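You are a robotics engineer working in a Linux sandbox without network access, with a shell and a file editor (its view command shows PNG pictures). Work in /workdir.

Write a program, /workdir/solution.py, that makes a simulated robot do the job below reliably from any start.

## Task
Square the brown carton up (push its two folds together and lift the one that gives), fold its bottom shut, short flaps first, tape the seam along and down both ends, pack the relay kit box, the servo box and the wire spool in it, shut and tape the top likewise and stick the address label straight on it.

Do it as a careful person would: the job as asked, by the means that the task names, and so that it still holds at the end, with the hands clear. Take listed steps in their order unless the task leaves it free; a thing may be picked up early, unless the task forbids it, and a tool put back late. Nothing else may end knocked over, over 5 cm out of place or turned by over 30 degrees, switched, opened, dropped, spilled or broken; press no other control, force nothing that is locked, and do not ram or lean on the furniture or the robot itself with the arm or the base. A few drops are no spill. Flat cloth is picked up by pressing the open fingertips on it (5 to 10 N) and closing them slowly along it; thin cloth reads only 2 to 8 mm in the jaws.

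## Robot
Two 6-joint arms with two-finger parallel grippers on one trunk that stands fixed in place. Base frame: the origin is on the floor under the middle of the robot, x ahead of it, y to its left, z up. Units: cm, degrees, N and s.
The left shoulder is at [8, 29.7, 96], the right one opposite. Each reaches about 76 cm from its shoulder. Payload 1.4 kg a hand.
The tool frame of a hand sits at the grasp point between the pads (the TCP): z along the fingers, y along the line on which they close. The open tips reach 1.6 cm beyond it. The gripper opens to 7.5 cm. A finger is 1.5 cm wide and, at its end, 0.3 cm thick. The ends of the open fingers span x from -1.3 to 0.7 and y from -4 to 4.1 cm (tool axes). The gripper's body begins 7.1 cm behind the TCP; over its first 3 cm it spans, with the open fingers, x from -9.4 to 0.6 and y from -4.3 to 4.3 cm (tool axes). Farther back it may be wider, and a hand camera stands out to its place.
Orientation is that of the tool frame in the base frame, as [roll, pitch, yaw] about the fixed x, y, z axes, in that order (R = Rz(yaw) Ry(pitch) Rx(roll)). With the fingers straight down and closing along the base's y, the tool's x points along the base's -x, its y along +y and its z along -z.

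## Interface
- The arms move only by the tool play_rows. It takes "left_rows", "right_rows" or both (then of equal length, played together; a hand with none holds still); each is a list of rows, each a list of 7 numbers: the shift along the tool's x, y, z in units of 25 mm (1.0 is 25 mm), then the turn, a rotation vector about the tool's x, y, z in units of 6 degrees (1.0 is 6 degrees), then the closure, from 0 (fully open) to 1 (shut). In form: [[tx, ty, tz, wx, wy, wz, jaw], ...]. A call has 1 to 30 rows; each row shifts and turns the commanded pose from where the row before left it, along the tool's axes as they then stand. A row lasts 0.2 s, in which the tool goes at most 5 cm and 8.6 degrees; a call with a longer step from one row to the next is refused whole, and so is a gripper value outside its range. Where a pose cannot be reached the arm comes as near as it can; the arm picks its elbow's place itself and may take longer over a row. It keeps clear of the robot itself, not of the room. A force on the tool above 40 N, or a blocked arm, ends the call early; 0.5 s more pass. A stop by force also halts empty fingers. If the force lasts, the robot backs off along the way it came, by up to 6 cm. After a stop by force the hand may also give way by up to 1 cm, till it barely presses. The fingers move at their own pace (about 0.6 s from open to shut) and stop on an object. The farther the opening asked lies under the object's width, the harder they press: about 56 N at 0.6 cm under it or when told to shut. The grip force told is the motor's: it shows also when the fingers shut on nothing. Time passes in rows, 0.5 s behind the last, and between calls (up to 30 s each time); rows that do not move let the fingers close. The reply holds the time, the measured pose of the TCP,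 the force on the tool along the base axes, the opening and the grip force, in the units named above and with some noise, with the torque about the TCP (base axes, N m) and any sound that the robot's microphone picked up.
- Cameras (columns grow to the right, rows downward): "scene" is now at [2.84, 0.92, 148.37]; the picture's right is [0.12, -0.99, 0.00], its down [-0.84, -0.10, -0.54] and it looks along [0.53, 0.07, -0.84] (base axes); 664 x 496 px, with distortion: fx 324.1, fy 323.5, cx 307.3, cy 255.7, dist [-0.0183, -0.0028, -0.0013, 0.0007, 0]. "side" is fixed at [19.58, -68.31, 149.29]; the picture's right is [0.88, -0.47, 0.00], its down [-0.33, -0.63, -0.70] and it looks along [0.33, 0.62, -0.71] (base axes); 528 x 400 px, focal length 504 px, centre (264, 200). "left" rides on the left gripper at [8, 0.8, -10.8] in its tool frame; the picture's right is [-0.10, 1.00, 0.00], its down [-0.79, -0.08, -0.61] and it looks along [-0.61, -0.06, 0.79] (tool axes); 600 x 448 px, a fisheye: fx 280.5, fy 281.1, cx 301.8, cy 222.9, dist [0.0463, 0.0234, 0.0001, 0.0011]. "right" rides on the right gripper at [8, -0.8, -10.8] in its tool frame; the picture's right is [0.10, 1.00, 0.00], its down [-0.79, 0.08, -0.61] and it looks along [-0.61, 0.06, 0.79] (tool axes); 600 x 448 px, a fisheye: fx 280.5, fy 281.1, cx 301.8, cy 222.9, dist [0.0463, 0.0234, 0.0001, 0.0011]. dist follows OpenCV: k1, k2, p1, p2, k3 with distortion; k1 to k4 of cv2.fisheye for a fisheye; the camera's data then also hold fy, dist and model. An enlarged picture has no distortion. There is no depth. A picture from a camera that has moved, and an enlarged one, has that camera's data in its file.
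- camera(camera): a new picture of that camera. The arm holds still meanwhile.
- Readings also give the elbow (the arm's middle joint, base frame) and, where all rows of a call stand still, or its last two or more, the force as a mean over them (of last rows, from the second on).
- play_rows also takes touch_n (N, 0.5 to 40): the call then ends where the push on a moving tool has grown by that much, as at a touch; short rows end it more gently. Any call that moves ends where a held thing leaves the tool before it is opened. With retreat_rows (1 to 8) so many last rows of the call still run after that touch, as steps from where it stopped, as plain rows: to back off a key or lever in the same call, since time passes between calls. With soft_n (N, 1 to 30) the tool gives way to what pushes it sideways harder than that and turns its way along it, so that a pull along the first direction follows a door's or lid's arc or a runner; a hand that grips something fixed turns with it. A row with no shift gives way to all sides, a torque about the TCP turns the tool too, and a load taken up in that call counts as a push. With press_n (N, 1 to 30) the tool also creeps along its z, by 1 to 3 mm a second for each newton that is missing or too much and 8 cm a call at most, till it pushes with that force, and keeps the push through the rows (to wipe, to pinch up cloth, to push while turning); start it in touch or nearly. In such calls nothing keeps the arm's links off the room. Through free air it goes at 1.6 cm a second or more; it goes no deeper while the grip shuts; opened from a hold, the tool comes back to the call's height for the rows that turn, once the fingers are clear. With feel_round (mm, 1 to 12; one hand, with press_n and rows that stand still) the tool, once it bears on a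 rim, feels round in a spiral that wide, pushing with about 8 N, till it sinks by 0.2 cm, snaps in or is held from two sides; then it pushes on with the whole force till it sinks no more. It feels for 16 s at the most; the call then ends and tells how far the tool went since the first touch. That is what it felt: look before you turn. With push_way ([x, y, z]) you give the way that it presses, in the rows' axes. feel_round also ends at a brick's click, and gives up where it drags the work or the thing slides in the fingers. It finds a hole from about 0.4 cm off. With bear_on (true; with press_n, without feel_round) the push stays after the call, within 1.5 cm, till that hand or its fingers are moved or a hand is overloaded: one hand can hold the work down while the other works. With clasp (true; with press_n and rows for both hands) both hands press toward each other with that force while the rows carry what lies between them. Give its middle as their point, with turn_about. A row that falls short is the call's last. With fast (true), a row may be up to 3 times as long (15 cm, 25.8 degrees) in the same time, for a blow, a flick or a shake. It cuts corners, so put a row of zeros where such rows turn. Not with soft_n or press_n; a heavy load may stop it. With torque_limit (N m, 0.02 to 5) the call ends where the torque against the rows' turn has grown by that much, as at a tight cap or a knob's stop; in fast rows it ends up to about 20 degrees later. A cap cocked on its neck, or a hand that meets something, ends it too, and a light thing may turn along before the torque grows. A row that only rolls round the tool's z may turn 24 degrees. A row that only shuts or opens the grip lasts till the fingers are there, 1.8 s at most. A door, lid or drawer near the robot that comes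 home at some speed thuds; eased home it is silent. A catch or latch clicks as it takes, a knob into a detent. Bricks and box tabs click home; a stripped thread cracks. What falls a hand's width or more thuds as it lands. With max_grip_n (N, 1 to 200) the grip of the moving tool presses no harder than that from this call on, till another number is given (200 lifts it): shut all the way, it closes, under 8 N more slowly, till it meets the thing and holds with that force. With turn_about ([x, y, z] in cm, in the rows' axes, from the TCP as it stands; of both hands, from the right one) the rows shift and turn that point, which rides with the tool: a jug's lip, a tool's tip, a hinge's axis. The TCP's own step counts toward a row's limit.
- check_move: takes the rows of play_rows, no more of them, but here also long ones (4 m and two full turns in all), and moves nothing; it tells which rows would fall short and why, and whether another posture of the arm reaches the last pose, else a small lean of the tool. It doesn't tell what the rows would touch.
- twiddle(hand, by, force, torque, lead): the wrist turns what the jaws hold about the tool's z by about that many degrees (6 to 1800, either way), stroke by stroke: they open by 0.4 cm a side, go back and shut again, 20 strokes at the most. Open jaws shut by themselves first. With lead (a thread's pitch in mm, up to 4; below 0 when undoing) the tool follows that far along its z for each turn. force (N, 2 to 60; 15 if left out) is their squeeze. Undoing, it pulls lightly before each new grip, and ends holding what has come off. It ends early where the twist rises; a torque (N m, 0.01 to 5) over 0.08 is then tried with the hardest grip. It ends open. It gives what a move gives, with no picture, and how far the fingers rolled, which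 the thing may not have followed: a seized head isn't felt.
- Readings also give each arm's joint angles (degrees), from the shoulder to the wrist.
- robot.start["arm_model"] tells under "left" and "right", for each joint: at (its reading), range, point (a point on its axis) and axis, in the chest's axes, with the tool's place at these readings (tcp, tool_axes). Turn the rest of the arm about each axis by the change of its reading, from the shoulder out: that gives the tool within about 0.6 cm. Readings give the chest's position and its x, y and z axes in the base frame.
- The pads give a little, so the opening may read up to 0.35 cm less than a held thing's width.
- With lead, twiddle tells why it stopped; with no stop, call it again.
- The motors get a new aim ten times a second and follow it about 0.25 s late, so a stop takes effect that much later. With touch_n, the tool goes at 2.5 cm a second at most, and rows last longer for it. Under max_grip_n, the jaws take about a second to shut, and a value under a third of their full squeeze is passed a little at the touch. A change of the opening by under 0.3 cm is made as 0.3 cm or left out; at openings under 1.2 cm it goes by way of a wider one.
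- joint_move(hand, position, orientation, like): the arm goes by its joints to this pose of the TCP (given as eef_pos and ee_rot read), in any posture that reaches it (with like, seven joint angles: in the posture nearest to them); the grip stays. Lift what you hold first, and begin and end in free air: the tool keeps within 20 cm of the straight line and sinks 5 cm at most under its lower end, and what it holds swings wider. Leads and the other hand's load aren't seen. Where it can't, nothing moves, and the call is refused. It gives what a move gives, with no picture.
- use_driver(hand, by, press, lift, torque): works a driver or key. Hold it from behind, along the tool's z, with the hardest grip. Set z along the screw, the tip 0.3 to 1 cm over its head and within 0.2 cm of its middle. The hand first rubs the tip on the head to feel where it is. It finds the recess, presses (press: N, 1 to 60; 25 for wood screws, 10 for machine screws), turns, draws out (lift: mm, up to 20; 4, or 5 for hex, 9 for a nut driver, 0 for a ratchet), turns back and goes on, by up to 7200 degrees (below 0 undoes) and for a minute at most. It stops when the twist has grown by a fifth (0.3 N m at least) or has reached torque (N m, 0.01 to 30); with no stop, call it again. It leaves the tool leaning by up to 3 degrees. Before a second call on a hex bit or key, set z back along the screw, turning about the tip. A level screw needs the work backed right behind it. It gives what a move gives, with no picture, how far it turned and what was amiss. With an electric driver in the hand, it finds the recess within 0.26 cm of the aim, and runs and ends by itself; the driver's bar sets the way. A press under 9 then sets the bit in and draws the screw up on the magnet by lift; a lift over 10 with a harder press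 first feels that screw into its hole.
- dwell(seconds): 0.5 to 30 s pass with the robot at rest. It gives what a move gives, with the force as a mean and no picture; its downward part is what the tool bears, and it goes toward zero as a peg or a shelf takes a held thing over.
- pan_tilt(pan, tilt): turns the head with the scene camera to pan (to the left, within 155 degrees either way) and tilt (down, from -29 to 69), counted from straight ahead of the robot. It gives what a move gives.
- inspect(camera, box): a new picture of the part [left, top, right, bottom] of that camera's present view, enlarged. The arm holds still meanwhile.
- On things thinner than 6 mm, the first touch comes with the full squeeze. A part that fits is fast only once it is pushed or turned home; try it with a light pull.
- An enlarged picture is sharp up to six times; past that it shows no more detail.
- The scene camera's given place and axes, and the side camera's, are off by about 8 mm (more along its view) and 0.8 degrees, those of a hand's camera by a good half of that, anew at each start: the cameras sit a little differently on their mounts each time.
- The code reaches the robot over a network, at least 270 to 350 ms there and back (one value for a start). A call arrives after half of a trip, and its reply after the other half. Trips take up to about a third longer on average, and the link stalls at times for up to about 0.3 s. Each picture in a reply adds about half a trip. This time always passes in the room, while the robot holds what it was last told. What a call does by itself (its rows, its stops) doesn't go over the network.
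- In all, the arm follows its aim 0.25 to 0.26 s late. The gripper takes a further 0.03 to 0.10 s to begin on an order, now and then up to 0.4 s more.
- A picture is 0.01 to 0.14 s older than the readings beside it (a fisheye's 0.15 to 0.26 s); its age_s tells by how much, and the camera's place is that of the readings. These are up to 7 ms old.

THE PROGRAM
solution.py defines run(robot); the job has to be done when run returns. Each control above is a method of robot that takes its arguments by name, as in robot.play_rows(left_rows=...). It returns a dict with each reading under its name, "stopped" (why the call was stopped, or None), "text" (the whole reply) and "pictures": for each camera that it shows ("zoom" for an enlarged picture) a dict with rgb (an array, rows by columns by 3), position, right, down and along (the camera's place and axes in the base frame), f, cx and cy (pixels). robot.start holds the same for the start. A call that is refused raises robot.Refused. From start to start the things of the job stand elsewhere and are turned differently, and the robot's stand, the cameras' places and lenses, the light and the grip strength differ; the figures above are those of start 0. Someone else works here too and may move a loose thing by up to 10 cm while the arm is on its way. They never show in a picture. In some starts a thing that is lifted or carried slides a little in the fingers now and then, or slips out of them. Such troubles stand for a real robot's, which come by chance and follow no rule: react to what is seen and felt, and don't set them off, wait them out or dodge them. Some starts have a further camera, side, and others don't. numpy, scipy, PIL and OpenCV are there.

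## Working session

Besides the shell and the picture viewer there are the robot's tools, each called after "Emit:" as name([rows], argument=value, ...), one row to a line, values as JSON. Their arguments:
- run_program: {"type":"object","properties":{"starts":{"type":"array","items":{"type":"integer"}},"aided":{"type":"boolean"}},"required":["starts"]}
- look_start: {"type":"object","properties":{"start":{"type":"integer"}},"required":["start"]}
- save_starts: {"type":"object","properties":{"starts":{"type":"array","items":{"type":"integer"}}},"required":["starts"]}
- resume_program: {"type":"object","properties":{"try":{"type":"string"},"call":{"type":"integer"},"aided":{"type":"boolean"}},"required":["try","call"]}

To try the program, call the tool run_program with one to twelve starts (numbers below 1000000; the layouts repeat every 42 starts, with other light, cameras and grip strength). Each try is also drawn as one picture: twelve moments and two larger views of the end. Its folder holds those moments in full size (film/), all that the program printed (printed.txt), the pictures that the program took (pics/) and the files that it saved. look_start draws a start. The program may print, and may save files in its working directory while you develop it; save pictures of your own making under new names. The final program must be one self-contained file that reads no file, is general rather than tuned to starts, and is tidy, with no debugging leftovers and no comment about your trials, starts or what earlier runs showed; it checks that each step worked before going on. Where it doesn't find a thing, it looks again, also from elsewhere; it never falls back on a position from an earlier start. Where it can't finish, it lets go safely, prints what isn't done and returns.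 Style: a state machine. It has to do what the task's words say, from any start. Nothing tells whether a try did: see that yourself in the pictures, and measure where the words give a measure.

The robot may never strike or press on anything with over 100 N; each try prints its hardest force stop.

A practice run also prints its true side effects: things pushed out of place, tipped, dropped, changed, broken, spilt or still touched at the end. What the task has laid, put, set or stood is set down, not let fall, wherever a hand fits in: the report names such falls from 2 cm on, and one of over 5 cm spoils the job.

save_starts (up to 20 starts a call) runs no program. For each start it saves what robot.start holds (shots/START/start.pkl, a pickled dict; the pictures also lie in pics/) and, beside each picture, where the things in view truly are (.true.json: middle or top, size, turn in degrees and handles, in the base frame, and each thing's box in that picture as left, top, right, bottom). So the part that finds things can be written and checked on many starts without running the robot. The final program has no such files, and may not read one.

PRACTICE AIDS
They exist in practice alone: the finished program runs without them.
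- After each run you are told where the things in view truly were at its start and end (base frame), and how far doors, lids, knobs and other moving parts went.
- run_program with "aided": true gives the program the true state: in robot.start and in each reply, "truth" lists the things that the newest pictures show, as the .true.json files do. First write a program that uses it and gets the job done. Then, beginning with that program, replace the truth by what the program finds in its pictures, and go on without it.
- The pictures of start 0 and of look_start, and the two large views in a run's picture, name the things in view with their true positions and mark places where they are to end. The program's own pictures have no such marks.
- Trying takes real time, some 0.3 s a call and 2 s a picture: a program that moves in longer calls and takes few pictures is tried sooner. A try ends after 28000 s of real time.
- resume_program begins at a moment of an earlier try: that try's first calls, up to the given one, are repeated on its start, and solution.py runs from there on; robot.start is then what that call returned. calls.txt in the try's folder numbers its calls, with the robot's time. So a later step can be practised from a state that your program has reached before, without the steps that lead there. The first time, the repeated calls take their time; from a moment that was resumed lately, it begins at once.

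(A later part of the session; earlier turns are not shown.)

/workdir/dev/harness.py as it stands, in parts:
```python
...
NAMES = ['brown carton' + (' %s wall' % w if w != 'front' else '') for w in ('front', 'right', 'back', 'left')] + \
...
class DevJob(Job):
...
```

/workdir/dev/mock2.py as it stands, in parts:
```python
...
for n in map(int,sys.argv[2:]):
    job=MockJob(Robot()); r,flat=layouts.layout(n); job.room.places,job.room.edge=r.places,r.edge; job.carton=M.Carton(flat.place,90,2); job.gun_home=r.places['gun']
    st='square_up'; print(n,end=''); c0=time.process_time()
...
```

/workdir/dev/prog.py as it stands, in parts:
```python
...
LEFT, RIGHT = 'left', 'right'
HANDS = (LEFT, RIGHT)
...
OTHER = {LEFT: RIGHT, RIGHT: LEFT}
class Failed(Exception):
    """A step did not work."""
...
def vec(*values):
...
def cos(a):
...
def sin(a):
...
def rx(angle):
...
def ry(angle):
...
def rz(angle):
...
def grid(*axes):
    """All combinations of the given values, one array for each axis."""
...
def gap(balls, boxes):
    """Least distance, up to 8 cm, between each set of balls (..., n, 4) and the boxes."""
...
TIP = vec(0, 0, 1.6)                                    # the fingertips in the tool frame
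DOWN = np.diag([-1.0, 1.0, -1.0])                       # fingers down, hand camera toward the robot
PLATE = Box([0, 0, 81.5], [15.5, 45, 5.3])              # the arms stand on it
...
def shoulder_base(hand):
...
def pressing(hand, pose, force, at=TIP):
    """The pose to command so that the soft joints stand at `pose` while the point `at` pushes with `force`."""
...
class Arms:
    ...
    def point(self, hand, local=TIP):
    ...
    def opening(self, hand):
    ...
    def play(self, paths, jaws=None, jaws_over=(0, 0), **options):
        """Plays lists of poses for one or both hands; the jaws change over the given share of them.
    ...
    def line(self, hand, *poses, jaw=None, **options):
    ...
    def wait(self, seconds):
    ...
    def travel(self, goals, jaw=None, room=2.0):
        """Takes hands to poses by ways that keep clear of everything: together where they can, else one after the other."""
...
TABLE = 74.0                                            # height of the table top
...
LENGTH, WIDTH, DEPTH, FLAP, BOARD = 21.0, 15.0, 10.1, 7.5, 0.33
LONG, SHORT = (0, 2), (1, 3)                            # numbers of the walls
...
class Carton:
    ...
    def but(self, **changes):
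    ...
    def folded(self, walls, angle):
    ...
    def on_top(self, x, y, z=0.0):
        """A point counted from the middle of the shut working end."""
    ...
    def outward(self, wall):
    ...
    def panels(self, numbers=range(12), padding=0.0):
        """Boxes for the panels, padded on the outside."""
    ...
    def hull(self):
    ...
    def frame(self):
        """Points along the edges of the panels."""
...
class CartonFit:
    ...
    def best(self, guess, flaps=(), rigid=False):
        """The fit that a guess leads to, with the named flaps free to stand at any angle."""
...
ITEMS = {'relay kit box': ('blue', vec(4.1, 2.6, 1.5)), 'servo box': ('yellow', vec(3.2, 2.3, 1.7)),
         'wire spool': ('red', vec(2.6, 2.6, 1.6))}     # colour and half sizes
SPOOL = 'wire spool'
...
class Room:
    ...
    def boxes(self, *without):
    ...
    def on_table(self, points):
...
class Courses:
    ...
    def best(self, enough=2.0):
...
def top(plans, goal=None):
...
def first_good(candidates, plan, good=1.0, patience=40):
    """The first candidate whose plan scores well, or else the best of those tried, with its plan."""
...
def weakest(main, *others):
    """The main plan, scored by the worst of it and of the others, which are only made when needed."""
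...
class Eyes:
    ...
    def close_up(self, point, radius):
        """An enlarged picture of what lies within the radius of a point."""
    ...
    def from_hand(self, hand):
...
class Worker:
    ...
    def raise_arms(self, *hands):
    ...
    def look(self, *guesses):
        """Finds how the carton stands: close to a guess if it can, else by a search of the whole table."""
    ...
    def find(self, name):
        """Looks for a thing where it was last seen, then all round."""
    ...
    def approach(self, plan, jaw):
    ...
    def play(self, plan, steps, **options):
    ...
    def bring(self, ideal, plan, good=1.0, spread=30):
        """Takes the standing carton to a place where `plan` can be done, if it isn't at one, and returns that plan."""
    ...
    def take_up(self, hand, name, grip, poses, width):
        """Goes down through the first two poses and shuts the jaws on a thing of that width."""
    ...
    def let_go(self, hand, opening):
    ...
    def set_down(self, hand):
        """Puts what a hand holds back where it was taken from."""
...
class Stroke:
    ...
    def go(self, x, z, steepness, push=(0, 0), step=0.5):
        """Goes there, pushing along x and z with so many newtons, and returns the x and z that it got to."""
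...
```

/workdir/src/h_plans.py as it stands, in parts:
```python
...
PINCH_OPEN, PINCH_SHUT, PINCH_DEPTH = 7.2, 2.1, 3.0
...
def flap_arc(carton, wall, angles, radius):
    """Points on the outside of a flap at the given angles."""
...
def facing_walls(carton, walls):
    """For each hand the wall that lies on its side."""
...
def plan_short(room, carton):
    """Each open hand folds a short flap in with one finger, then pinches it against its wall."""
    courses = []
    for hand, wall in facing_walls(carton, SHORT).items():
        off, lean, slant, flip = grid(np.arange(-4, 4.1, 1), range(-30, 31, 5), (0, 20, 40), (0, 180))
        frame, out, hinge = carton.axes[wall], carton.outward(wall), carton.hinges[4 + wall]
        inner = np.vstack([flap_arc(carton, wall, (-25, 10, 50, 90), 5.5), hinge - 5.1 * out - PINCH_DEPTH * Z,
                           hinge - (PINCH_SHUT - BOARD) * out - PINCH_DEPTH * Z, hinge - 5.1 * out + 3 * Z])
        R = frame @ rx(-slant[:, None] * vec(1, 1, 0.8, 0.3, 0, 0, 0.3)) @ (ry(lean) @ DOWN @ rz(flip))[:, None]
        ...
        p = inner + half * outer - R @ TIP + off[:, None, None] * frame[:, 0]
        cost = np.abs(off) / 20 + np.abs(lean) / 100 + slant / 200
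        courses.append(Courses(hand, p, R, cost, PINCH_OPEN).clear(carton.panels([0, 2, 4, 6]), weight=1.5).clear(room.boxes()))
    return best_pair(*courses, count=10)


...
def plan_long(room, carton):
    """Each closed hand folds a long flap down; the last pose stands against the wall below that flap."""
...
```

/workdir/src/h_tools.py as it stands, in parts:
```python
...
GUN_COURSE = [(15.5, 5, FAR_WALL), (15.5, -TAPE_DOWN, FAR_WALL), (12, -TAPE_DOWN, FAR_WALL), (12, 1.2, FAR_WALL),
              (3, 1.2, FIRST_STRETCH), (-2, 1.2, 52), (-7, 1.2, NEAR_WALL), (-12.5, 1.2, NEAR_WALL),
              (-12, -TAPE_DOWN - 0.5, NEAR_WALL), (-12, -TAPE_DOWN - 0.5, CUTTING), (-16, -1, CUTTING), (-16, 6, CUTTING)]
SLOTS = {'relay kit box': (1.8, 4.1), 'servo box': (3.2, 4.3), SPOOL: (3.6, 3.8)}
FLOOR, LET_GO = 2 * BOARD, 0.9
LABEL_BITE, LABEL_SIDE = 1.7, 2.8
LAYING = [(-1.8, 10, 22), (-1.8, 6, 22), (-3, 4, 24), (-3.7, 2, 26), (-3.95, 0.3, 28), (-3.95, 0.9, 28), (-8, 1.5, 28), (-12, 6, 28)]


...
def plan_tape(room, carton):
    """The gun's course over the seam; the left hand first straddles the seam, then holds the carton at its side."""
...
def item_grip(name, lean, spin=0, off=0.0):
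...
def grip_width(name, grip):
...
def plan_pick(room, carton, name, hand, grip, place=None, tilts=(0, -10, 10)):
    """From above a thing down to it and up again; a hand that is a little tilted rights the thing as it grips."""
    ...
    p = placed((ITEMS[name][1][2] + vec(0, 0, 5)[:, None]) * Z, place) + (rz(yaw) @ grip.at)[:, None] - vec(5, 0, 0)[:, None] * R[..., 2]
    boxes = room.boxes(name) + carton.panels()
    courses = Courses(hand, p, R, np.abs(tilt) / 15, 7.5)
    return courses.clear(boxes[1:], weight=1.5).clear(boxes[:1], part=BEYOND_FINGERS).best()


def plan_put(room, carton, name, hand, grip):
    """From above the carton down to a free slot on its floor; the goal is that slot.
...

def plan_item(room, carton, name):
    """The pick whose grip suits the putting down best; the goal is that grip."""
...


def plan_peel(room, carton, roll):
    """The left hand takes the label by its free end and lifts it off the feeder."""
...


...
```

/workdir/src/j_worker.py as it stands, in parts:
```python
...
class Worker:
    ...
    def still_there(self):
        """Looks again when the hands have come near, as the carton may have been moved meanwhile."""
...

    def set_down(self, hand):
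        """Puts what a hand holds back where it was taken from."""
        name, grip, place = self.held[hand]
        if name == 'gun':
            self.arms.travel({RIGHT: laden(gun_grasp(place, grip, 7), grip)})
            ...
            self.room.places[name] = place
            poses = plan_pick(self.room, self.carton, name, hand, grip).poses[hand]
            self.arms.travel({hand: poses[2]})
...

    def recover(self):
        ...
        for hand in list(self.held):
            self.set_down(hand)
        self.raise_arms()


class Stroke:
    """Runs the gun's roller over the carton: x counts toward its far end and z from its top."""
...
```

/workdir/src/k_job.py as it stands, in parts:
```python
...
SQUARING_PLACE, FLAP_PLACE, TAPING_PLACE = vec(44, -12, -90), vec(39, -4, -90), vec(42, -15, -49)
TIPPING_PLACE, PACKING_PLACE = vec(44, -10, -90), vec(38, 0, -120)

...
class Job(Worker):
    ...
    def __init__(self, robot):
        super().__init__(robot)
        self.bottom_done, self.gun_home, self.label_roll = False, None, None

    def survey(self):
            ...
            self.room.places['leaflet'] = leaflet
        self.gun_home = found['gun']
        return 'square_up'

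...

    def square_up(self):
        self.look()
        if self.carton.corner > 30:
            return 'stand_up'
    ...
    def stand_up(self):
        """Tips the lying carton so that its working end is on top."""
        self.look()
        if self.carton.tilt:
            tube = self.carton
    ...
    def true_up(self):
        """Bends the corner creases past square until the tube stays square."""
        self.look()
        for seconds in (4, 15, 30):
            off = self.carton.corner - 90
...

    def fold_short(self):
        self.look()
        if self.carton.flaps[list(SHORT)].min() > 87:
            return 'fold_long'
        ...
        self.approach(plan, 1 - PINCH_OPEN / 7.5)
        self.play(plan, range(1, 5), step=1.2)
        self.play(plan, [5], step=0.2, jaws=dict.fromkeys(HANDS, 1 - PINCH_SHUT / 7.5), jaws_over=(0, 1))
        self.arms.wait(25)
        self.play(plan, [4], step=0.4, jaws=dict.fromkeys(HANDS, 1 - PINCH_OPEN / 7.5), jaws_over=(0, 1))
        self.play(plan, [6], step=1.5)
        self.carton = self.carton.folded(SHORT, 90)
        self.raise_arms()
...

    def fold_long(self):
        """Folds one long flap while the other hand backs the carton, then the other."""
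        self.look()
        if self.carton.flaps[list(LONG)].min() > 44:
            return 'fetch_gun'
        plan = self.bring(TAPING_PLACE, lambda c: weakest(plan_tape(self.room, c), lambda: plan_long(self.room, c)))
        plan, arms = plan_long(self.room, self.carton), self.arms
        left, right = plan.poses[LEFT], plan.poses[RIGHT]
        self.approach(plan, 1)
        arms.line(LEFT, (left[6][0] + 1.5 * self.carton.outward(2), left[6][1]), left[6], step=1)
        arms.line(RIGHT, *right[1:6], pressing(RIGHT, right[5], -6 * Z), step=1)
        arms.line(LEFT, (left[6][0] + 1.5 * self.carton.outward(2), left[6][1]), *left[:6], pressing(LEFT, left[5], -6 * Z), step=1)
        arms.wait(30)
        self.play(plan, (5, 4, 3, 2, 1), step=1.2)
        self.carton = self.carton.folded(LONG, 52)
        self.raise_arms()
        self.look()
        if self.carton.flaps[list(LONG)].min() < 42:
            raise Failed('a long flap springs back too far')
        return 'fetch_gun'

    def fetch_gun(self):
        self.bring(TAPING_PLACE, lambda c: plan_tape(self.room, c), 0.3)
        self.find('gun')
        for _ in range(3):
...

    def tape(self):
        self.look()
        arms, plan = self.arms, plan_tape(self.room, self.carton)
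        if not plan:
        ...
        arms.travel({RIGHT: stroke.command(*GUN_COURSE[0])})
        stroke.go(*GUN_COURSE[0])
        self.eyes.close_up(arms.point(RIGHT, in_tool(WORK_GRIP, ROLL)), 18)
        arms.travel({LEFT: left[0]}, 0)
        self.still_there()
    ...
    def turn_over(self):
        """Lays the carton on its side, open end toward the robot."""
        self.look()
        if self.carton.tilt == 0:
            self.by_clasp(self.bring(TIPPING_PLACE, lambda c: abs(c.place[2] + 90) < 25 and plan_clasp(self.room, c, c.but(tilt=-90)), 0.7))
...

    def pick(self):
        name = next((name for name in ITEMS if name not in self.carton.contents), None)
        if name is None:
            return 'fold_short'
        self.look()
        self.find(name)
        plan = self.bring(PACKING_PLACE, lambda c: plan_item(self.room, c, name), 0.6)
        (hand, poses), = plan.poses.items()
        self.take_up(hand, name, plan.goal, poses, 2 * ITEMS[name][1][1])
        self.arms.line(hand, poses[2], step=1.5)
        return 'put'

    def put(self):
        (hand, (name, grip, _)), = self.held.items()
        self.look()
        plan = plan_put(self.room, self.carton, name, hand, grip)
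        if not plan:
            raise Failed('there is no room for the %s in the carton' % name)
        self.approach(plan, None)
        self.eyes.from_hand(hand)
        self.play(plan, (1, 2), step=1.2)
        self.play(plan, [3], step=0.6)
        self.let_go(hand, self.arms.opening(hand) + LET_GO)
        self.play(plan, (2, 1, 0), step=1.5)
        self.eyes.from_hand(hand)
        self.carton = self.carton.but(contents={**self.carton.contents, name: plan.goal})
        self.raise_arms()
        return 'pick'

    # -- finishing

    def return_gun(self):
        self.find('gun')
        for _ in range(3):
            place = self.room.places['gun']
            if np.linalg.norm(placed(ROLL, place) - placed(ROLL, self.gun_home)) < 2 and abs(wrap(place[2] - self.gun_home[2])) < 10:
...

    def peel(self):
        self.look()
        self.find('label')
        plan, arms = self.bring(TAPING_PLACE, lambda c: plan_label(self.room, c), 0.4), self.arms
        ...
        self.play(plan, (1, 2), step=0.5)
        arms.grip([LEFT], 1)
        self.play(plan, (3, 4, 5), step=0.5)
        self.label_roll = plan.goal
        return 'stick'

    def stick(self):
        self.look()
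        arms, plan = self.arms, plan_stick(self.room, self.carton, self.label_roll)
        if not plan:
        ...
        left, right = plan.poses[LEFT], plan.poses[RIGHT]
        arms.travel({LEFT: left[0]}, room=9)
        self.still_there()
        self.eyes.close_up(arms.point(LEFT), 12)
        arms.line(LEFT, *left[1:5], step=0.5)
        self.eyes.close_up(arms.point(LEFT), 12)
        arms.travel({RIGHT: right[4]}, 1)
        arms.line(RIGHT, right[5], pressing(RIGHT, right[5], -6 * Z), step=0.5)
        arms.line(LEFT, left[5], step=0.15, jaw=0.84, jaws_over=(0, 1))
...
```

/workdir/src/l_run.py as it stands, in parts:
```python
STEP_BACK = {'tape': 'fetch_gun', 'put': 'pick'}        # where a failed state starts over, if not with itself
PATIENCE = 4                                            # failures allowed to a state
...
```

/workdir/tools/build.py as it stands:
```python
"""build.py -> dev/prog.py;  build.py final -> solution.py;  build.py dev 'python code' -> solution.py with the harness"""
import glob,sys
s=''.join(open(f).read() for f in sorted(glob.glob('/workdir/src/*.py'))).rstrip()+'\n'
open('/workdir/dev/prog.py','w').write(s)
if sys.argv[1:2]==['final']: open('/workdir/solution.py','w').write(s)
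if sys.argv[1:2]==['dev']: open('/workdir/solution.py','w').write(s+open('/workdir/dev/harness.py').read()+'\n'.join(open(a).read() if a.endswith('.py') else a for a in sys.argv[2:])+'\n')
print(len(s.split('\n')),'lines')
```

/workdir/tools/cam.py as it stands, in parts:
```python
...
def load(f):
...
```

```bash
cd /workdir; python3 - <<'EOF'
p='/workdir/src/h_tools.py'; s=open(p).read()
old=s[s.index("def plan_item("):s.index("def plan_peel(")]
new='''def packing_picks(room, carton, name):
    """The picks whose grips may do for packing; their goals are those grips."""
    grips = [item_grip(name, lean, 0, SLOTS[SPOOL][0] - SLOTS[name][0]) for lean in (20, 15, 10, 5, 0)]
    picks = [top([plan_pick(room, carton, name, hand, grip)], grip) for hand in HANDS for grip in grips]
    return [pick for pick in picks if pick and pick.score > 0.5]


def plan_item(room, carton, name):
    """The pick whose grip suits the putting down best."""
    return top(weakest(pick, lambda: plan_put(room, carton, name, *pick.poses, pick.goal)) for pick in packing_picks(room, carton, name))


def plan_shift(room, carton, name):
    """Takes a thing by any grip to a spot where it lies better for packing; the goal is that grip and that spot."""
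    spins = (0, 90) if name == 'servo box' else (0,)
    grips = [item_grip(name, lean, spin) for lean in range(-45, 31, 15) for spin in spins]
    picks = [top([plan_pick(room, carton, name, hand, grip)], grip) for hand in HANDS for grip in grips]
    picks = sorted(filter(None, picks), key=lambda pick: grip_width(name, pick.goal) / 2 - pick.score)[:4]
    radius, bearing, yaw = grid(range(26, 46, 4), range(-80, 41, 8), (90, 60, 120, 30, 150, 0))
    spots = np.c_[6 + radius * cos(bearing), 30 + radius * sin(bearing), bearing + yaw]
    balls = np.c_[spots[:, :2], TABLE + 2 + 0 * yaw, 5 + 0 * yaw]
    free = np.minimum(gap(balls[:, None], room.boxes(name)[1:] + [carton.hull(), PLATE]), room.on_table(balls[:, :3]) - 4)
    cost = np.abs(radius - 33) / 4 + np.abs(yaw - 90) / 40 - np.minimum(free, 6) + np.linalg.norm(spots[:, :2] - room.places[name][:2], axis=1) / 15

    def plan(spot):
        again = plan_pick(room, carton, name, LEFT, item_grip(name, 10), spot, [0])
        return again and top(top([weakest(pick, lambda: again, lambda: plan_pick(room, carton, name, *pick.poses, pick.goal, spot, [0]))],
                                 (pick.goal, spot)) for pick in picks)

    return picks and first_good([spots[k] for k in np.argsort(cost) if free[k] > 0.5], plan, min(1.2, picks[0].score), 150)[1]


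'''
s=s.replace(old,new)
open(p,'w').write(s)

p='/workdir/src/k_job.py'; s=open(p).read()
old=s[s.index("    def pick(self):"):s.index("    # -- finishing")]
new='''    def pick(self):
        name = next((name for name in ITEMS if name not in self.carton.contents), None)
        if name is None:
            return 'fold_short'
        self.find(name)
        plan = self.bring(PACKING_PLACE, lambda c: plan_item(self.room, c, name) or plan_shift(self.room, c, name), 0.25)
        (hand, poses), = plan.poses.items()
        grip, spot = (plan.goal, None) if isinstance(plan.goal, Grip) else plan.goal
        self.take_up(hand, name, grip, poses, grip_width(name, grip))
        self.arms.line(hand, poses[2], step=1.5)
        if spot is None:
            return 'put'
        self.set_down(hand, spot)
        self.raise_arms()
        return 'pick'

    def put(self):
        (hand, (name, grip, _)), = self.held.items()
        plan = plan_put(self.room, self.carton, name, hand, grip)
        if not plan:
            raise Failed('there is no room for the %s in the carton' % name)
        self.approach(plan, None)
        self.eyes.from_hand(hand)
        self.play(plan, range(1, 5), step=1)
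        self.play(plan, [5], step=0.6)
        self.eyes.from_hand(hand)
        self.let_go(hand, self.arms.opening(hand) + LET_GO)
        self.play(plan, range(4, -1, -1), step=1.2)
        self.eyes.from_hand(hand)
        self.carton = self.carton.but(contents={**self.carton.contents, name: plan.goal})
        self.raise_arms()
        self.look()
        return 'pick'

'''
s=s.replace(old,new).replace("vec(38, 0, -120)","vec(38, -1, -130)")
open(p,'w').write(s)
EOF
```

```text
(no output)
```

```bash
cd /workdir; python3 - <<'EOF'
p='/workdir/src/h_tools.py'; s=open(p).read()
old=s[s.index("def packing_picks("):s.index("def plan_peel(")]
new='''def packing_picks(room, carton, name, hand):
    """The picks whose grips may do for packing; their goals are those grips."""
    grips = [item_grip(name, lean, 0, SLOTS[SPOOL][0] - SLOTS[name][0]) for lean in (20, 15, 10, 5, 0)]
    picks = [top([plan_pick(room, carton, name, hand, grip)], grip) for grip in grips]
    return [pick for pick in picks if pick and pick.score > 0.6]


def plan_item(room, carton, name, hand):
    """The pick whose grip suits the putting down best."""
    return top(weakest(pick, lambda: plan_put(room, carton, name, hand, pick.goal)) for pick in packing_picks(room, carton, name, hand))


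def plan_shift(room, carton, name, packer):
    """Takes a thing by any grip to a spot where it lies better for packing; the goal is that grip and that spot."""
    grips = [item_grip(name, lean, spin) for lean in range(-50, 31, 10) for spin in ((0, 90) if name == 'servo box' else (0,))]
    picks = [top([plan_pick(room, carton, name, hand, grip)], grip) for hand in HANDS for grip in grips]
    picks = sorted(filter(None, picks), key=lambda pick: grip_width(name, pick.goal) / 2 - pick.score - pick.goal.R[2, 0])[:4]
    radius, bearing, yaw = grid(range(26, 46, 4), range(-100, 101, 8), (90, 60, 120, 30, 150, 0))
    spots = np.c_[shoulder_base(packer)[:2] + radius[:, None] * rz(bearing)[:, :2, 0], bearing + yaw]
    balls = np.c_[spots[:, :2], TABLE + 2 + 0 * yaw, 5 + 0 * yaw]
    free = np.minimum(gap(balls[:, None], room.boxes(name)[1:] + [carton.hull(), PLATE]), room.on_table(balls[:, :3]) - 4)
    cost = np.abs(radius - 35) / 4 + np.abs(yaw - 90) / 40 - np.minimum(free, 6)
    cost += np.linalg.norm(spots[:, :2] - room.places[name][:2], axis=1) / 10

    def plan(spot):
        again = plan_pick(room, carton, name, packer, item_grip(name, 10), spot, [0])
        return again and top(top([weakest(pick, lambda: again, lambda: plan_pick(room, carton, name, *pick.poses, pick.goal, spot, [0]))],
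                                 (pick.goal, spot)) for pick in picks)

    return picks and first_good([spots[k] for k in np.argsort(cost) if free[k] > 0.5], plan, min(1.2, picks[0].score), 150)[1]


'''
s=s.replace(old,new).replace("boxes = room.boxes(name) + carton.panels()\n","boxes = room.boxes(name) + (carton.panels() if carton else [])\n")
open(p,'w').write(s)

p='/workdir/src/k_job.py'; s=open(p).read()
old=s[s.index("    def pick(self):"):s.index("    def put(self):")]
new='''    def unpacked(self):
        return next((name for name in ITEMS if name not in self.carton.contents), None)

    def take_item(self, name, plan, grip):
        (hand, poses), = plan.poses.items()
        self.take_up(hand, name, grip, poses, grip_width(name, grip))
        self.arms.line(hand, poses[2], step=1.5)
        return hand

    def pick(self):
        name, hand = self.unpacked(), self.packer
        if name is None:
            return 'fold_short'
        self.find(name)
        if not packing_picks(self.room, None, name, hand):
            return 'shift'
        plan = self.bring(PACKING_PLACE[hand], lambda c: plan_item(self.room, c, name, hand), 0.3)
        self.take_item(name, plan, plan.goal)
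        return 'put'

    def shift(self):
        """Sets a thing that lies badly for packing down in a better spot."""
        name = self.unpacked()
        plan = self.bring(PACKING_PLACE[self.packer], lambda c: plan_shift(self.room, c, name, self.packer), 0.1)
        grip, spot = plan.goal
        self.set_down(self.take_item(name, plan, grip), spot)
        self.raise_arms()
        return 'pick'

'''
s=s.replace(old,new).replace("TIPPING_PLACE, PACKING_PLACE = vec(44, -10, -90), vec(38, -1, -130)","TIPPING_PLACE, PACKING_PLACE = vec(44, -10, -90), {LEFT: vec(38, -1, -130), RIGHT: vec(38, -2, -50)}")
s=s.replace("self.bottom_done, self.gun_home, self.label_roll = False, None, None","self.bottom_done, self.gun_home, self.packer, self.label_roll = False, None, LEFT, None")
s=s.replace("        self.gun_home = found['gun']\n","        self.gun_home, self.packer = found['gun'], LEFT if np.mean([found[name][1] for name in ITEMS]) > 0 else RIGHT\n        self.look()\n")
# looks at the beginning of states go; recover looks instead
s=s.replace("    def square_up(self):\n        self.look()\n","    def square_up(self):\n").replace("        self.raise_arms()\n        self.carton = goal\n","        self.raise_arms()\n        self.look(goal, flat)\n")
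s=s.replace('''on top."""\n        self.look()\n''','''on top."""\n''').replace('''stays square."""\n        self.look()\n''','''stays square."""\n''')
s=s.replace("    def fold_short(self):\n        self.look()\n","    def fold_short(self):\n").replace('''toward the robot."""\n        self.look()\n''','''toward the robot."""\n''')
s=s.replace("    def tape(self):\n        self.look()\n","    def tape(self):\n").replace("    def peel(self):\n        self.look()\n","    def peel(self):\n").replace("    def stick(self):\n        self.look()\n","    def stick(self):\n")
old=s[s.index("        self.play(plan, range(1, 5), step=1.2)\n        self.play(plan, [5], step=0.2"):s.index("        self.carton = self.carton.folded(SHORT, 90)")]
s=s.replace(old,'''        self.play(plan, range(1, 5), step=1.2)
        self.arms.grip(HANDS, 1 - PINCH_SHUT / 7.5)
        self.arms.wait(30)
        self.arms.grip(HANDS, 1 - PINCH_OPEN / 7.5)
        self.play(plan, [5], step=1.5)
''')
old=s[s.index("    def fold_long(self):"):s.index("    def fetch_gun(self):")]
s=s.replace(old,'''    def fold_long(self):
        """Folds one long flap down and holds it till it sets, while the other hand backs the carton."""
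        if self.carton.flaps[list(LONG)].min() > 44:
            return 'fetch_gun'
        self.bring(TAPING_PLACE, lambda c: weakest(plan_tape(self.room, c), lambda: plan_long(self.room, c)))
        walls, arms = facing_walls(self.carton, LONG), self.arms
        hand = RIGHT if self.carton.flaps[walls[RIGHT]] <= 44 else LEFT
        poses = plan_long(self.room, self.carton).poses
        arc, backing = poses[hand][:6], poses[OTHER[hand]][6]
        off = backing[0] + 2 * self.carton.outward(walls[OTHER[hand]]), backing[1]
        arms.travel({hand: arc[0], OTHER[hand]: off}, 1)
        self.still_there()
        arms.line(OTHER[hand], backing, step=0.7)
        arms.line(hand, *arc[1:], pressing(hand, arc[5], -6 * Z), step=1)
        arms.wait(25)
        arms.line(OTHER[hand], off, step=0.7)
        arms.line(hand, *arc[:0:-1], step=1.2)
        self.raise_arms()
        self.look(self.carton.folded([walls[hand]], 52))
        if self.carton.flaps[walls[hand]] <= 44:
            raise Failed('a long flap springs back too far')
        return 'fold_long'

''')
open(p,'w').write(s)

p='/workdir/src/h_plans.py'; s=open(p).read()
old=s[s.index("        inner = np.vstack([flap_arc(carton, wall, (-25, 10, 50, 90), 5.5)"):s.index("        cost = np.abs(off) / 20 + np.abs(lean) / 100 + slant / 200")]
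s=s.replace(old,'''        pinch = hinge - ((PINCH_OPEN + PINCH_SHUT) / 2 - BOARD) * out
        inner = np.vstack([flap_arc(carton, wall, (-25, 10, 50, 90), 5.5), pinch - PINCH_DEPTH * Z, pinch + 3 * Z])
        R = frame @ rx(-slant[:, None] * vec(1, 1, 0.8, 0.3, 0, 0.3)) @ (ry(lean) @ DOWN @ rz(flip))[:, None]
        outer = R[..., 1] * np.sign(R[..., 1] @ out)[..., None]
        p = inner + PINCH_OPEN / 2 * outer - R @ TIP + off[:, None, None] * frame[:, 0]
''')
open(p,'w').write(s)

p='/workdir/src/j_worker.py'; s=open(p).read()
s=s.replace('''    def set_down(self, hand):
        """Puts what a hand holds back where it was taken from."""
        name, grip, place = self.held[hand]
''','''    def set_down(self, hand, place=None):
        """Sets down what a hand holds, at a place or else where it was taken from."""
        name, grip, home = self.held[hand]
        place = home if place is None else place
''').replace("poses = plan_pick(self.room, self.carton, name, hand, grip).poses[hand]","poses = plan_pick(self.room, self.carton, name, hand, grip).poses[hand]")
s=s.replace("            self.set_down(hand)\n        self.raise_arms()\n","            self.set_down(hand)\n        self.raise_arms()\n        if self.carton:\n            self.look()\n")
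open(p,'w').write(s)
p='/workdir/src/l_run.py'; s=open(p).read()
s=s.replace("'put': 'pick'}        #","'put': 'pick', 'shift': 'pick'}      #")
open(p,'w').write(s)
p='/workdir/dev/mock2.py'; s=open(p).read()
s=s.replace("job.gun_home=r.places['gun']","job.gun_home=r.places['gun']; job.packer='right' if n==21 else 'left'")
open(p,'w').write(s)
EOF
python3 tools/build.py dev; time python3 dev/mock2.py END 11 0
```

```text
2105 lines
11 | square_up | stand_up | true_up [[ 35.  -6. -92.] 1.7] | fold_short [[ 35.  -6. -92.] 1.8] | fold_long [[ 41. -15. -49.] 1.8] | fold_long [[ 41. -15. -49.] 1.8] | fold_long | fetch_gun [[ 41. -15. -49.] 1.9] | tape | turn_over [[ 44. -12. -91.] 1.7] | stand_up | pick | shift [[ 38.  -6. -92.] 1.9] | pick [[  41.   -3. -131.] 0.8] | put | pick [[  41.   -3. -131.] 0.5] | put | pick [[  41.   -3. -131.] 0.6] | put | pick | fold_short [[  41.   -3. -131.] 1.2] | fold_long [[ 41. -15. -49.] 1.8] | fold_long [[ 41. -15. -49.] 1.8] | fold_long | fetch_gun [[ 41. -15. -49.] 1.9] | tape | return_gun | peel [[ 41. -15. -49.] 1.7] | stick FAILED no free way for the left arm  t=978 cpu=22
0 | square_up | stand_up | true_up [[ 38.  -3. -78.] 1.8] | fold_short [[ 38.  -3. -93.] 1.8] | fold_long [[ 41. -15. -49.] 1.8] | fold_long [[ 41. -15. -49.] 1.8] | fold_long | fetch_gun [[ 41. -15. -49.] 1.9] FAILED the gun cannot be taken in hand  t=261 cpu=8
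real	0m32.401s
user	0m31.945s
sys	0m0.656s
```

```bash
cd /workdir; python3 - <<'EOF'
p='/workdir/src/k_job.py'; s=open(p).read()
s=s.replace("        self.label_roll = plan.goal\n","        self.label_roll, arms.load[LEFT] = plan.goal, LABEL_BALLS * vec(1, np.sign(plan.poses[LEFT][0][1][2, 1]), 1, 1)\n")
s=s.replace("arms.travel({LEFT: left[0]}, room=9)","arms.travel({LEFT: left[0]})")
s=s.replace("        arms.travel({RIGHT: right[4]}, 1)\n","        arms.load[LEFT] = ()\n        arms.travel({RIGHT: right[4]}, 1)\n")
s=s.replace("        self.play(plan, (3, 4, 5), step=0.5)\n","        self.play(plan, (3, 4, 5), step=0.5)\n        self.eyes.from_hand(LEFT)\n")
s=s.replace("        arms.line(LEFT, *left[1:5], step=0.5)\n","        self.eyes.from_hand(LEFT)\n        arms.line(LEFT, *left[1:5], step=0.5)\n")
s=s.replace("        stroke.go(*GUN_COURSE[0])\n","        stroke.go(*GUN_COURSE[0])\n        self.eyes.from_hand(RIGHT)\n")
s=s.replace("        arms.grip([LEFT], 1)\n","        self.eyes.from_hand(LEFT)\n        arms.grip([LEFT], 1)\n")
open(p,'w').write(s)
p='/workdir/src/h_tools.py'; s=open(p).read()
s=s.replace("LABEL_BITE, LABEL_SIDE = 1.7, 2.8\n","LABEL_BITE, LABEL_SIDE = 1.7, 2.8\nLABEL_BALLS = np.array([(x, y, z, 2.5) for x in (-2, 2) for y, z in ((0, 4), (-1, 7), (-3, 10))])\n")
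open(p,'w').write(s)
EOF
python3 tools/build.py dev 'MAX_FAILS=1'; time python3 dev/mock2.py END 11
```

```text
2111 lines
11 | square_up | stand_up | true_up [[ 35.  -6. -92.] 1.7] | fold_short [[ 35.  -6. -92.] 1.8] | fold_long [[ 41. -15. -49.] 1.8] | fold_long [[ 41. -15. -49.] 1.8] | fold_long | fetch_gun [[ 41. -15. -49.] 1.9] | tape | turn_over [[ 44. -12. -91.] 1.7] | stand_up | pick | shift [[ 38.  -6. -92.] 1.9] | pick [[  41.   -3. -131.] 0.8] | put | pick [[  41.   -3. -131.] 0.5] | put | pick [[  41.   -3. -131.] 0.6] | put | pick | fold_short [[  41.   -3. -131.] 1.2] | fold_long [[ 41. -15. -49.] 1.8] | fold_long [[ 41. -15. -49.] 1.8] | fold_long | fetch_gun [[ 41. -15. -49.] 1.9] | tape | return_gun | peel [[ 41. -15. -49.] 1.7] | stick  t=1010 cpu=17
real	0m18.644s
user	0m18.295s
sys	0m0.536s
```

Emit:
run_program(starts=[11,0], aided=true)

```text
start 11: the program ran to its end; ended at 494 s after 148 calls; force stops 0; side effects: none; picture: runs/055_start11/film.png
truly, at the start (base frame, cm): brown carton middle [44.5, -8.5, 74.2], turned -90.0 degrees; relay kit box middle [50.6, 24.2, 75.5], turned -28.0 degrees; brown carton inside top [40.0, -8.5, 81.8], turned -90.0 degrees; servo box middle [30.6, 17.1, 75.7], turned 8.0 degrees; wire spool middle [39.3, 26.0, 75.6], turned 77.0 degrees; address label middle [55.5, 12.5, 81.5], turned -90.0 degrees; brown carton left bottom flap middle [36.0, -5.5, 74.8], turned to 0.0 degrees (shut 90.0, open 0.0); brown carton front bottom flap middle [35.6, -8.5, 74.2], turned to 0.0 degrees (shut 90.0, open 0.0); brown carton left wall middle [44.5, -5.5, 74.8], turned to 2.0 degrees (shut 90.0, open 0.0); brown carton back bottom flap middle [35.6, -23.5, 75.1], turned to 0.0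 degrees (shut 90.0, open 0.0); brown carton right bottom flap middle [36.0, -26.5, 74.4], turned to -0.0 degrees (shut 90.0, open 0.0); brown carton back wall middle [44.5, -23.5, 75.1], turned to 178.0 degrees (shut 90.0, open 0.0); brown carton left top flap middle [53.0, -5.5, 74.8], turned to 0.0 degrees (shut 90.0, open 0.0); brown carton right wall middle [44.5, -26.5, 74.4], turned to 2.0 degrees (shut 90.0, open 0.0); brown carton front top flap middle [53.4, -8.5, 74.2], turned to 0.0 degrees (shut 90.0, open 0.0); label feeder middle [58.1, 12.5, 77.7], turned -90.0 degrees
truly, at the end (base frame, cm): brown carton middle [32.2, -21.3, 86.6], turned -53.0 degrees; relay kit box middle [50.6, 24.2, 75.5], turned -28.0 degrees; brown carton inside top [38.3, -16.6, 91.1], turned -53.0 degrees; servo box middle [30.6, 17.1, 75.7], turned 8.0 degrees; wire spool middle [39.3, 26.0, 75.6], turned 77.0 degrees; address label middle [55.5, 12.5, 81.5], turned -90.0 degrees
truly, parts that move: brown carton left bottom flap turns from 90 (shut) to 0 (open) degrees: 0 at the start, -0.7 to 151.6 on the way, 91.6 at the end; brown carton front bottom flap turns from 90 (shut) to 0 (open) degrees: 0 at the start, -2.2 to 90.4 on the way, 52.9 at the end; brown carton left wall turns from 90 (shut) to 0 (open) degrees: 2 at the start, 2 to 135 on the way, 90.5 at the end; brown carton back bottom flap turns from 90 (shut) to 0 (open) degrees: 0 at the start, -11 to 4.8 on the way, 1.3 at the end; brown carton right bottom flap turns from 90 (shut) to 0 (open) degrees: -0 at the start, -0.1 to 150.2 on the way, 90.8 at the end; brown carton back wall turns from 90 (shut) to 0 (open) degrees: 178 at the start, 45 to 178 on the way, 89.5 at the end; brown carton left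 top flap turns from 90 (shut) to 0 (open) degrees: 0 at the start, 0 to 0 on the way, 0 at the end; brown carton right wall turns from 90 (shut) to 0 (open) degrees: 2 at the start, 2 to 135 on the way, 90.5 at the end
survey @1 t=1
square_up @12 t=20
  see [ 44.6 -11.8 -91.7] t90 c63 f[0 0 0 0 0 0 0 0] off [ 0.1 -0.5 -2.1]
stand_up @46 t=89
  see [ 37.   -5.6 -96.5] t0 c62 f[-1  0  3  2  0  0  0  0] off [ 2.   0.4 -3.6]
true_up @56 t=120
  see [  37.5   -5.7 -100.1] t0 c94 f[ 1 -1  2  1  0  0  0  0] off [ 0.5 -0.2 -3.6]
fold_short @69 t=159
  see [  37.8   -5.8 -101.3] t0 c88 f[ 2 93  2 92  0  0  0  0] off [ 0.3 -0.1 -1.2]
fold_long @79 t=216
  see [ 42.5 -15.1 -53.5] t0 c88 f[-1 91  2 91  0  0  0  0] off [ 1.5 -0.1 -4.5]
  see [ 42.9 -15.3 -53.5] t0 c88 f[-1 92  2 93  0  0  0  0] off [ 1.9 -0.3 -4.5]
  see [ 41.6 -15.6 -52.6] t0 c87 f[-1 92  2 92  0  0  0  0] off [ 0.6 -0.6 -3.6]
  see [ 42.6 -15.  -52.6] t0 c87 f[50 90  2 90  0  0  0  0] off [1.  0.6 0. ]
fold_long @117 t=351
  see [ 41.5 -14.4 -52.9] t0 c89 f[52 93  2 92  0  0  0  0] off [ 0.5  0.6 -3.9]
  see [ 39.7 -16.  -52.9] t0 c87 f[53 90  2 90  0  0  0  0] off [-1.8 -1.6  0. ]
fold_long: a long flap springs back too far
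fold_long @137 t=436
  see [ 38.3 -16.7 -52.3] t0 c90 f[54 91  1 91  0  0  0  0] off [-1.5 -0.7  0.6]
fold_long: a long flap springs back too far
end fold_long @148 t=494

start 0: the program ran to its end; ended at 435 s after 130 calls; force stops 0; side effects: none; picture: runs/055_start0/film.png
truly, at the start (base frame, cm): brown carton middle [43.0, -1.1, 74.2], turned -68.0 degrees; relay kit box middle [44.2, 27.8, 75.5], turned -30.0 degrees; brown carton inside top [38.8, -2.7, 81.8], turned -68.0 degrees; servo box middle [62.7, 29.7, 75.7], turned -36.0 degrees; wire spool middle [33.9, 23.0, 75.6], turned 68.0 degrees; address label middle [56.9, 17.0, 81.5], turned -90.0 degrees; brown carton left bottom flap middle [33.9, -1.5, 74.8], turned to 0.0 degrees (shut 90.0, open 0.0); brown carton front bottom flap middle [34.7, -4.4, 74.2], turned to 0.0 degrees (shut 90.0, open 0.0); brown carton left wall middle [41.8, 1.7, 74.8], turned to 2.0 degrees (shut 90.0, open 0.0); brown carton back bottom flap middle [40.4, -18.3, 75.1], turned to 0.0 degrees (shut 90.0, open 0.0); label feeder middle [59.5, 16.9, 77.7], turned -90.0 degrees; brown carton right bottom flap middle [41.8, -20.9, 74.4], turned to -0.0 degrees (shut 90.0, open 0.0); brown carton left top flap middle [49.7, 4.9, 74.8], turned to 0.0 degrees (shut 90.0, open 0.0); brown carton back wall middle [48.6, -15.0, 75.1], turned to 178.0 degrees (shut 90.0, open 0.0); brown carton front top flap middle [51.2, 2.3, 74.2], turned to 0.0 degrees (shut 90.0, open 0.0); brown carton right wall middle [49.7, -17.8, 74.4], turned to 2.0 degrees (shut 90.0, open 0.0)
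truly, at the end (base frame, cm): brown carton middle [36.6, -20.6, 86.6], turned -43.0 degrees; relay kit box middle [44.2, 27.8, 75.5], turned -30.0 degrees; brown carton inside top [41.9, -15.0, 91.1], turned -43.0 degrees; servo box middle [62.7, 29.7, 75.7], turned -36.0 degrees; wire spool middle [33.9, 23.0, 75.6], turned 68.0 degrees; address label middle [56.9, 17.0, 81.5], turned -90.0 degrees
truly, parts that move: brown carton left bottom flap turns from 90 (shut) to 0 (open) degrees: 0 at the start, 0 to 152.3 on the way, 92.4 at the end; brown carton front bottom flap turns from 90 (shut) to 0 (open) degrees: 0 at the start, 0 to 89.6 on the way, 52.3 at the end; brown carton left wall turns from 90 (shut) to 0 (open) degrees: 2 at the start, 2 to 135 on the way, 87.4 at the end; brown carton back bottom flap turns from 90 (shut) to 0 (open) degrees: 0 at the start, -15.1 to 0 on the way, -1.1 at the end; brown carton right bottom flap turns from 90 (shut) to 0 (open) degrees: -0 at the start, -3 to 147.4 on the way, 89.2 at the end; brown carton left top flap turns from 90 (shut) to 0 (open) degrees: 0 at the start, 0 to 0 on the way, 0 at the end; brown carton back wall turns from 90 (shut) to 0 (open) degrees: 178 at the start, 45 to 178 on the way, 92.6 at the end; brown carton front top flap turns from 90 (shut) to 0 (open) degrees: 0 at the start, 0 to 3.4 on the way, 0.3 at the end
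survey @1 t=1
square_up @12 t=20
  see [ 44.3  -3.7 -69.8] t90 c70 f[0 0 0 0 0 0 0 0] off [ 0.3  0.2 -2.1]
stand_up @48 t=92
  see [ 41.9  -2.3 -76.8] t0 c67 f[-1  0 -4  1  0  0  0  0] off [0.9 0.7 2.1]
true_up @58 t=122
  see [ 42.2  -1.6 -89.2] t0 c92 f[ 0 -1 -3  2  0  0  0  0] off [ 0.3  0.6 -0.9]
fold_short @70 t=154
  see [ 42.4  -1.4 -89.8] t0 c91 f[ 0 92 -1 95  0  0  0  0] off [ 0.3  0.2 -0.6]
fold_long @80 t=210
  see [ 45.7 -12.  -47.6] t0 c89 f[ 0 90 -3 94  0  0  0  0] off [ 1.7 -0.  -0.6]
  see [ 47.2 -10.9 -46.7] t0 c89 f[49 90 -2 92  0  0  0  0] off [1.5 1.1 0.9]
fold_long @99 t=292
  see [ 44.6 -11.4 -46.1] t0 c89 f[52 89 -4 92  0  0  0  0] off [0.6 0.6 0.9]
  see [ 43.3 -13.2 -43.1] t0 c86 f[51 89 -1 92  0  0  0  0] off [-1.4 -1.7  3. ]
fold_long: a long flap springs back too far
fold_long @119 t=374
  see [ 42.1 -15.3 -43.1] t0 c87 f[52 89 -1 92  0  0  0  0] off [-1.2 -2.1  0. ]
fold_long: a long flap springs back too far
end fold_long @130 t=435
```

```bash
cd /workdir; ls runs/055_start11/film runs/055_start0/film; sed -n 125,150p runs/055_start11/calls.txt | tr '\n' ';'; python3 dev/looks.py 055_11; python3 tools/mont.py view/m.png 2 1 runs/055_start11/film/0[89]*.png runs/055_start11/film/10*.png  runs/055_start0/film/09*.png
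```

```text
runs/055_start0/film:
00_0s.png
01_12s.png
02_26s.png
03_50s.png
04_66s.png
05_89s.png
06_111s.png
07_149s.png
08_198s.png
09_276s.png
10_326s.png
11_435s.png

runs/055_start11/film:
00_0s.png
01_12s.png
02_27s.png
03_50s.png
04_74s.png
05_102s.png
06_121s.png
07_159s.png
08_230s.png
09_302s.png
10_384s.png
11_494s.png
125 373.4 s play_rows;126 373.7 s inspect;127 383.5 s play_rows;128 383.9 s inspect;129 386.9 s play_rows;130 391.0 s play_rows;131 416.9 s dwell;132 418.4 s play_rows;133 421.3 s play_rows;134 425.7 s play_rows;135 426.3 s inspect;136 430.9 s inspect;137 436.4 s play_rows;138 441.2 s play_rows;139 441.6 s inspect;140 444.2 s play_rows;141 448.3 s play_rows;142 474.1 s dwell;143 475.6 s play_rows;144 478.5 s play_rows;145 482.9 s play_rows;146 483.4 s inspect;147 489.2 s inspect;148 494.3 s play_rows;055_11 0:survey@4W 1:survey@6W 2:survey@8W 3:survey@10W 4:survey@11 5:square_up@14 6:square_up@45 7:stand_up@48 8:stand_up@55 9:true_up@59 10:true_up@68 11:fold_short@71 12:fold_short@78 13:fold_long@81 14:fold_long@88 15:fold_long@90 16:fold_long@97 17:fold_long@99 18:fold_long@106 19:fold_long@109 20:fold_long@116 21:fold_long@119 22:fold_long@126 23:fold_long@128 24:fold_long@135 25:fold_long@136 26:fold_long@139 27:fold_long@146 28:fold_long@147
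```

View /workdir/view/m.png

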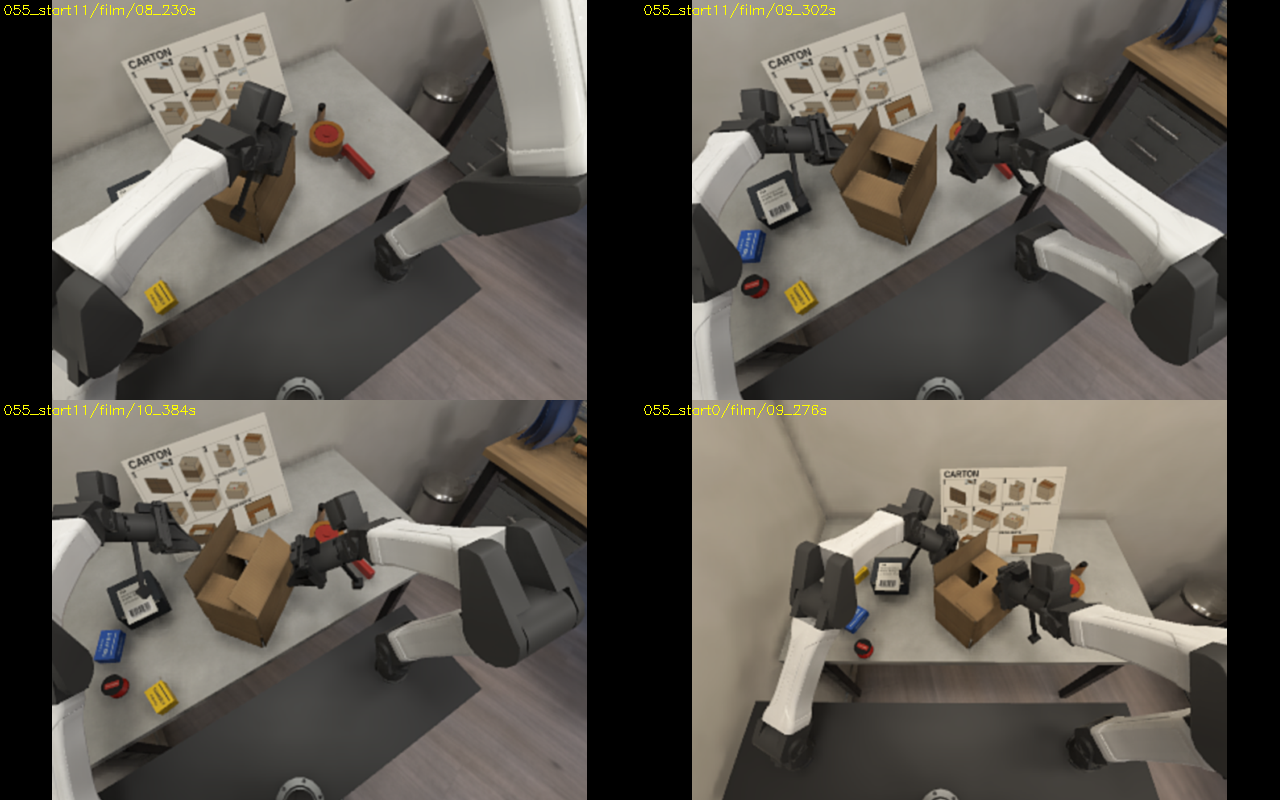

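```bash
cd /workdir; cat > /tmp/x1.py <<'EOF'
def fl(s):
    T=s.robot.fresh; return [round(T[n]['now']) if n in T else None for n in NAMES[4:8]+NAMES[2:3]]
def fold_long(self):
    walls, arms = facing_walls(self.carton, LONG), self.arms; c=self.carton
    hand = LEFT
    poses = plan_long(self.room, self.carton).poses
    arc, backing = poses[hand][:6], poses[OTHER[hand]][6]
    off = backing[0] + 2 * self.carton.outward(walls[OTHER[hand]]), backing[1]
    arms.travel({hand: arc[0], OTHER[hand]: off}, 1)
    loc=lambda p:(p-c.on_top(0,0))@c.R
    def rep(tag):
        self.eyes.close_up(c.centre,16)
        print(tag,'L aim',loc(arms.aim[LEFT][0]+arms.aim[LEFT][1]@TIP),'at',loc(arms.point(LEFT)),'F',arms.reply['left_force']@c.R,'R at',loc(arms.point(RIGHT)),'F',arms.reply['right_force']@c.R,fl(self))
    print('Lz',arc[0][1][:,2]@c.R,'Rz',backing[1][:,2]@c.R)
    arms.line(OTHER[hand], backing, step=0.7); rep('back')
    for k in range(1,5):
        arms.line(hand, arc[k], step=1); rep(k)
    return None
DevJob.fold_long=fold_long
EOF
python3 tools/build.py dev /tmp/x1.py 'QUIET=True'
```

```text
2111 lines
```

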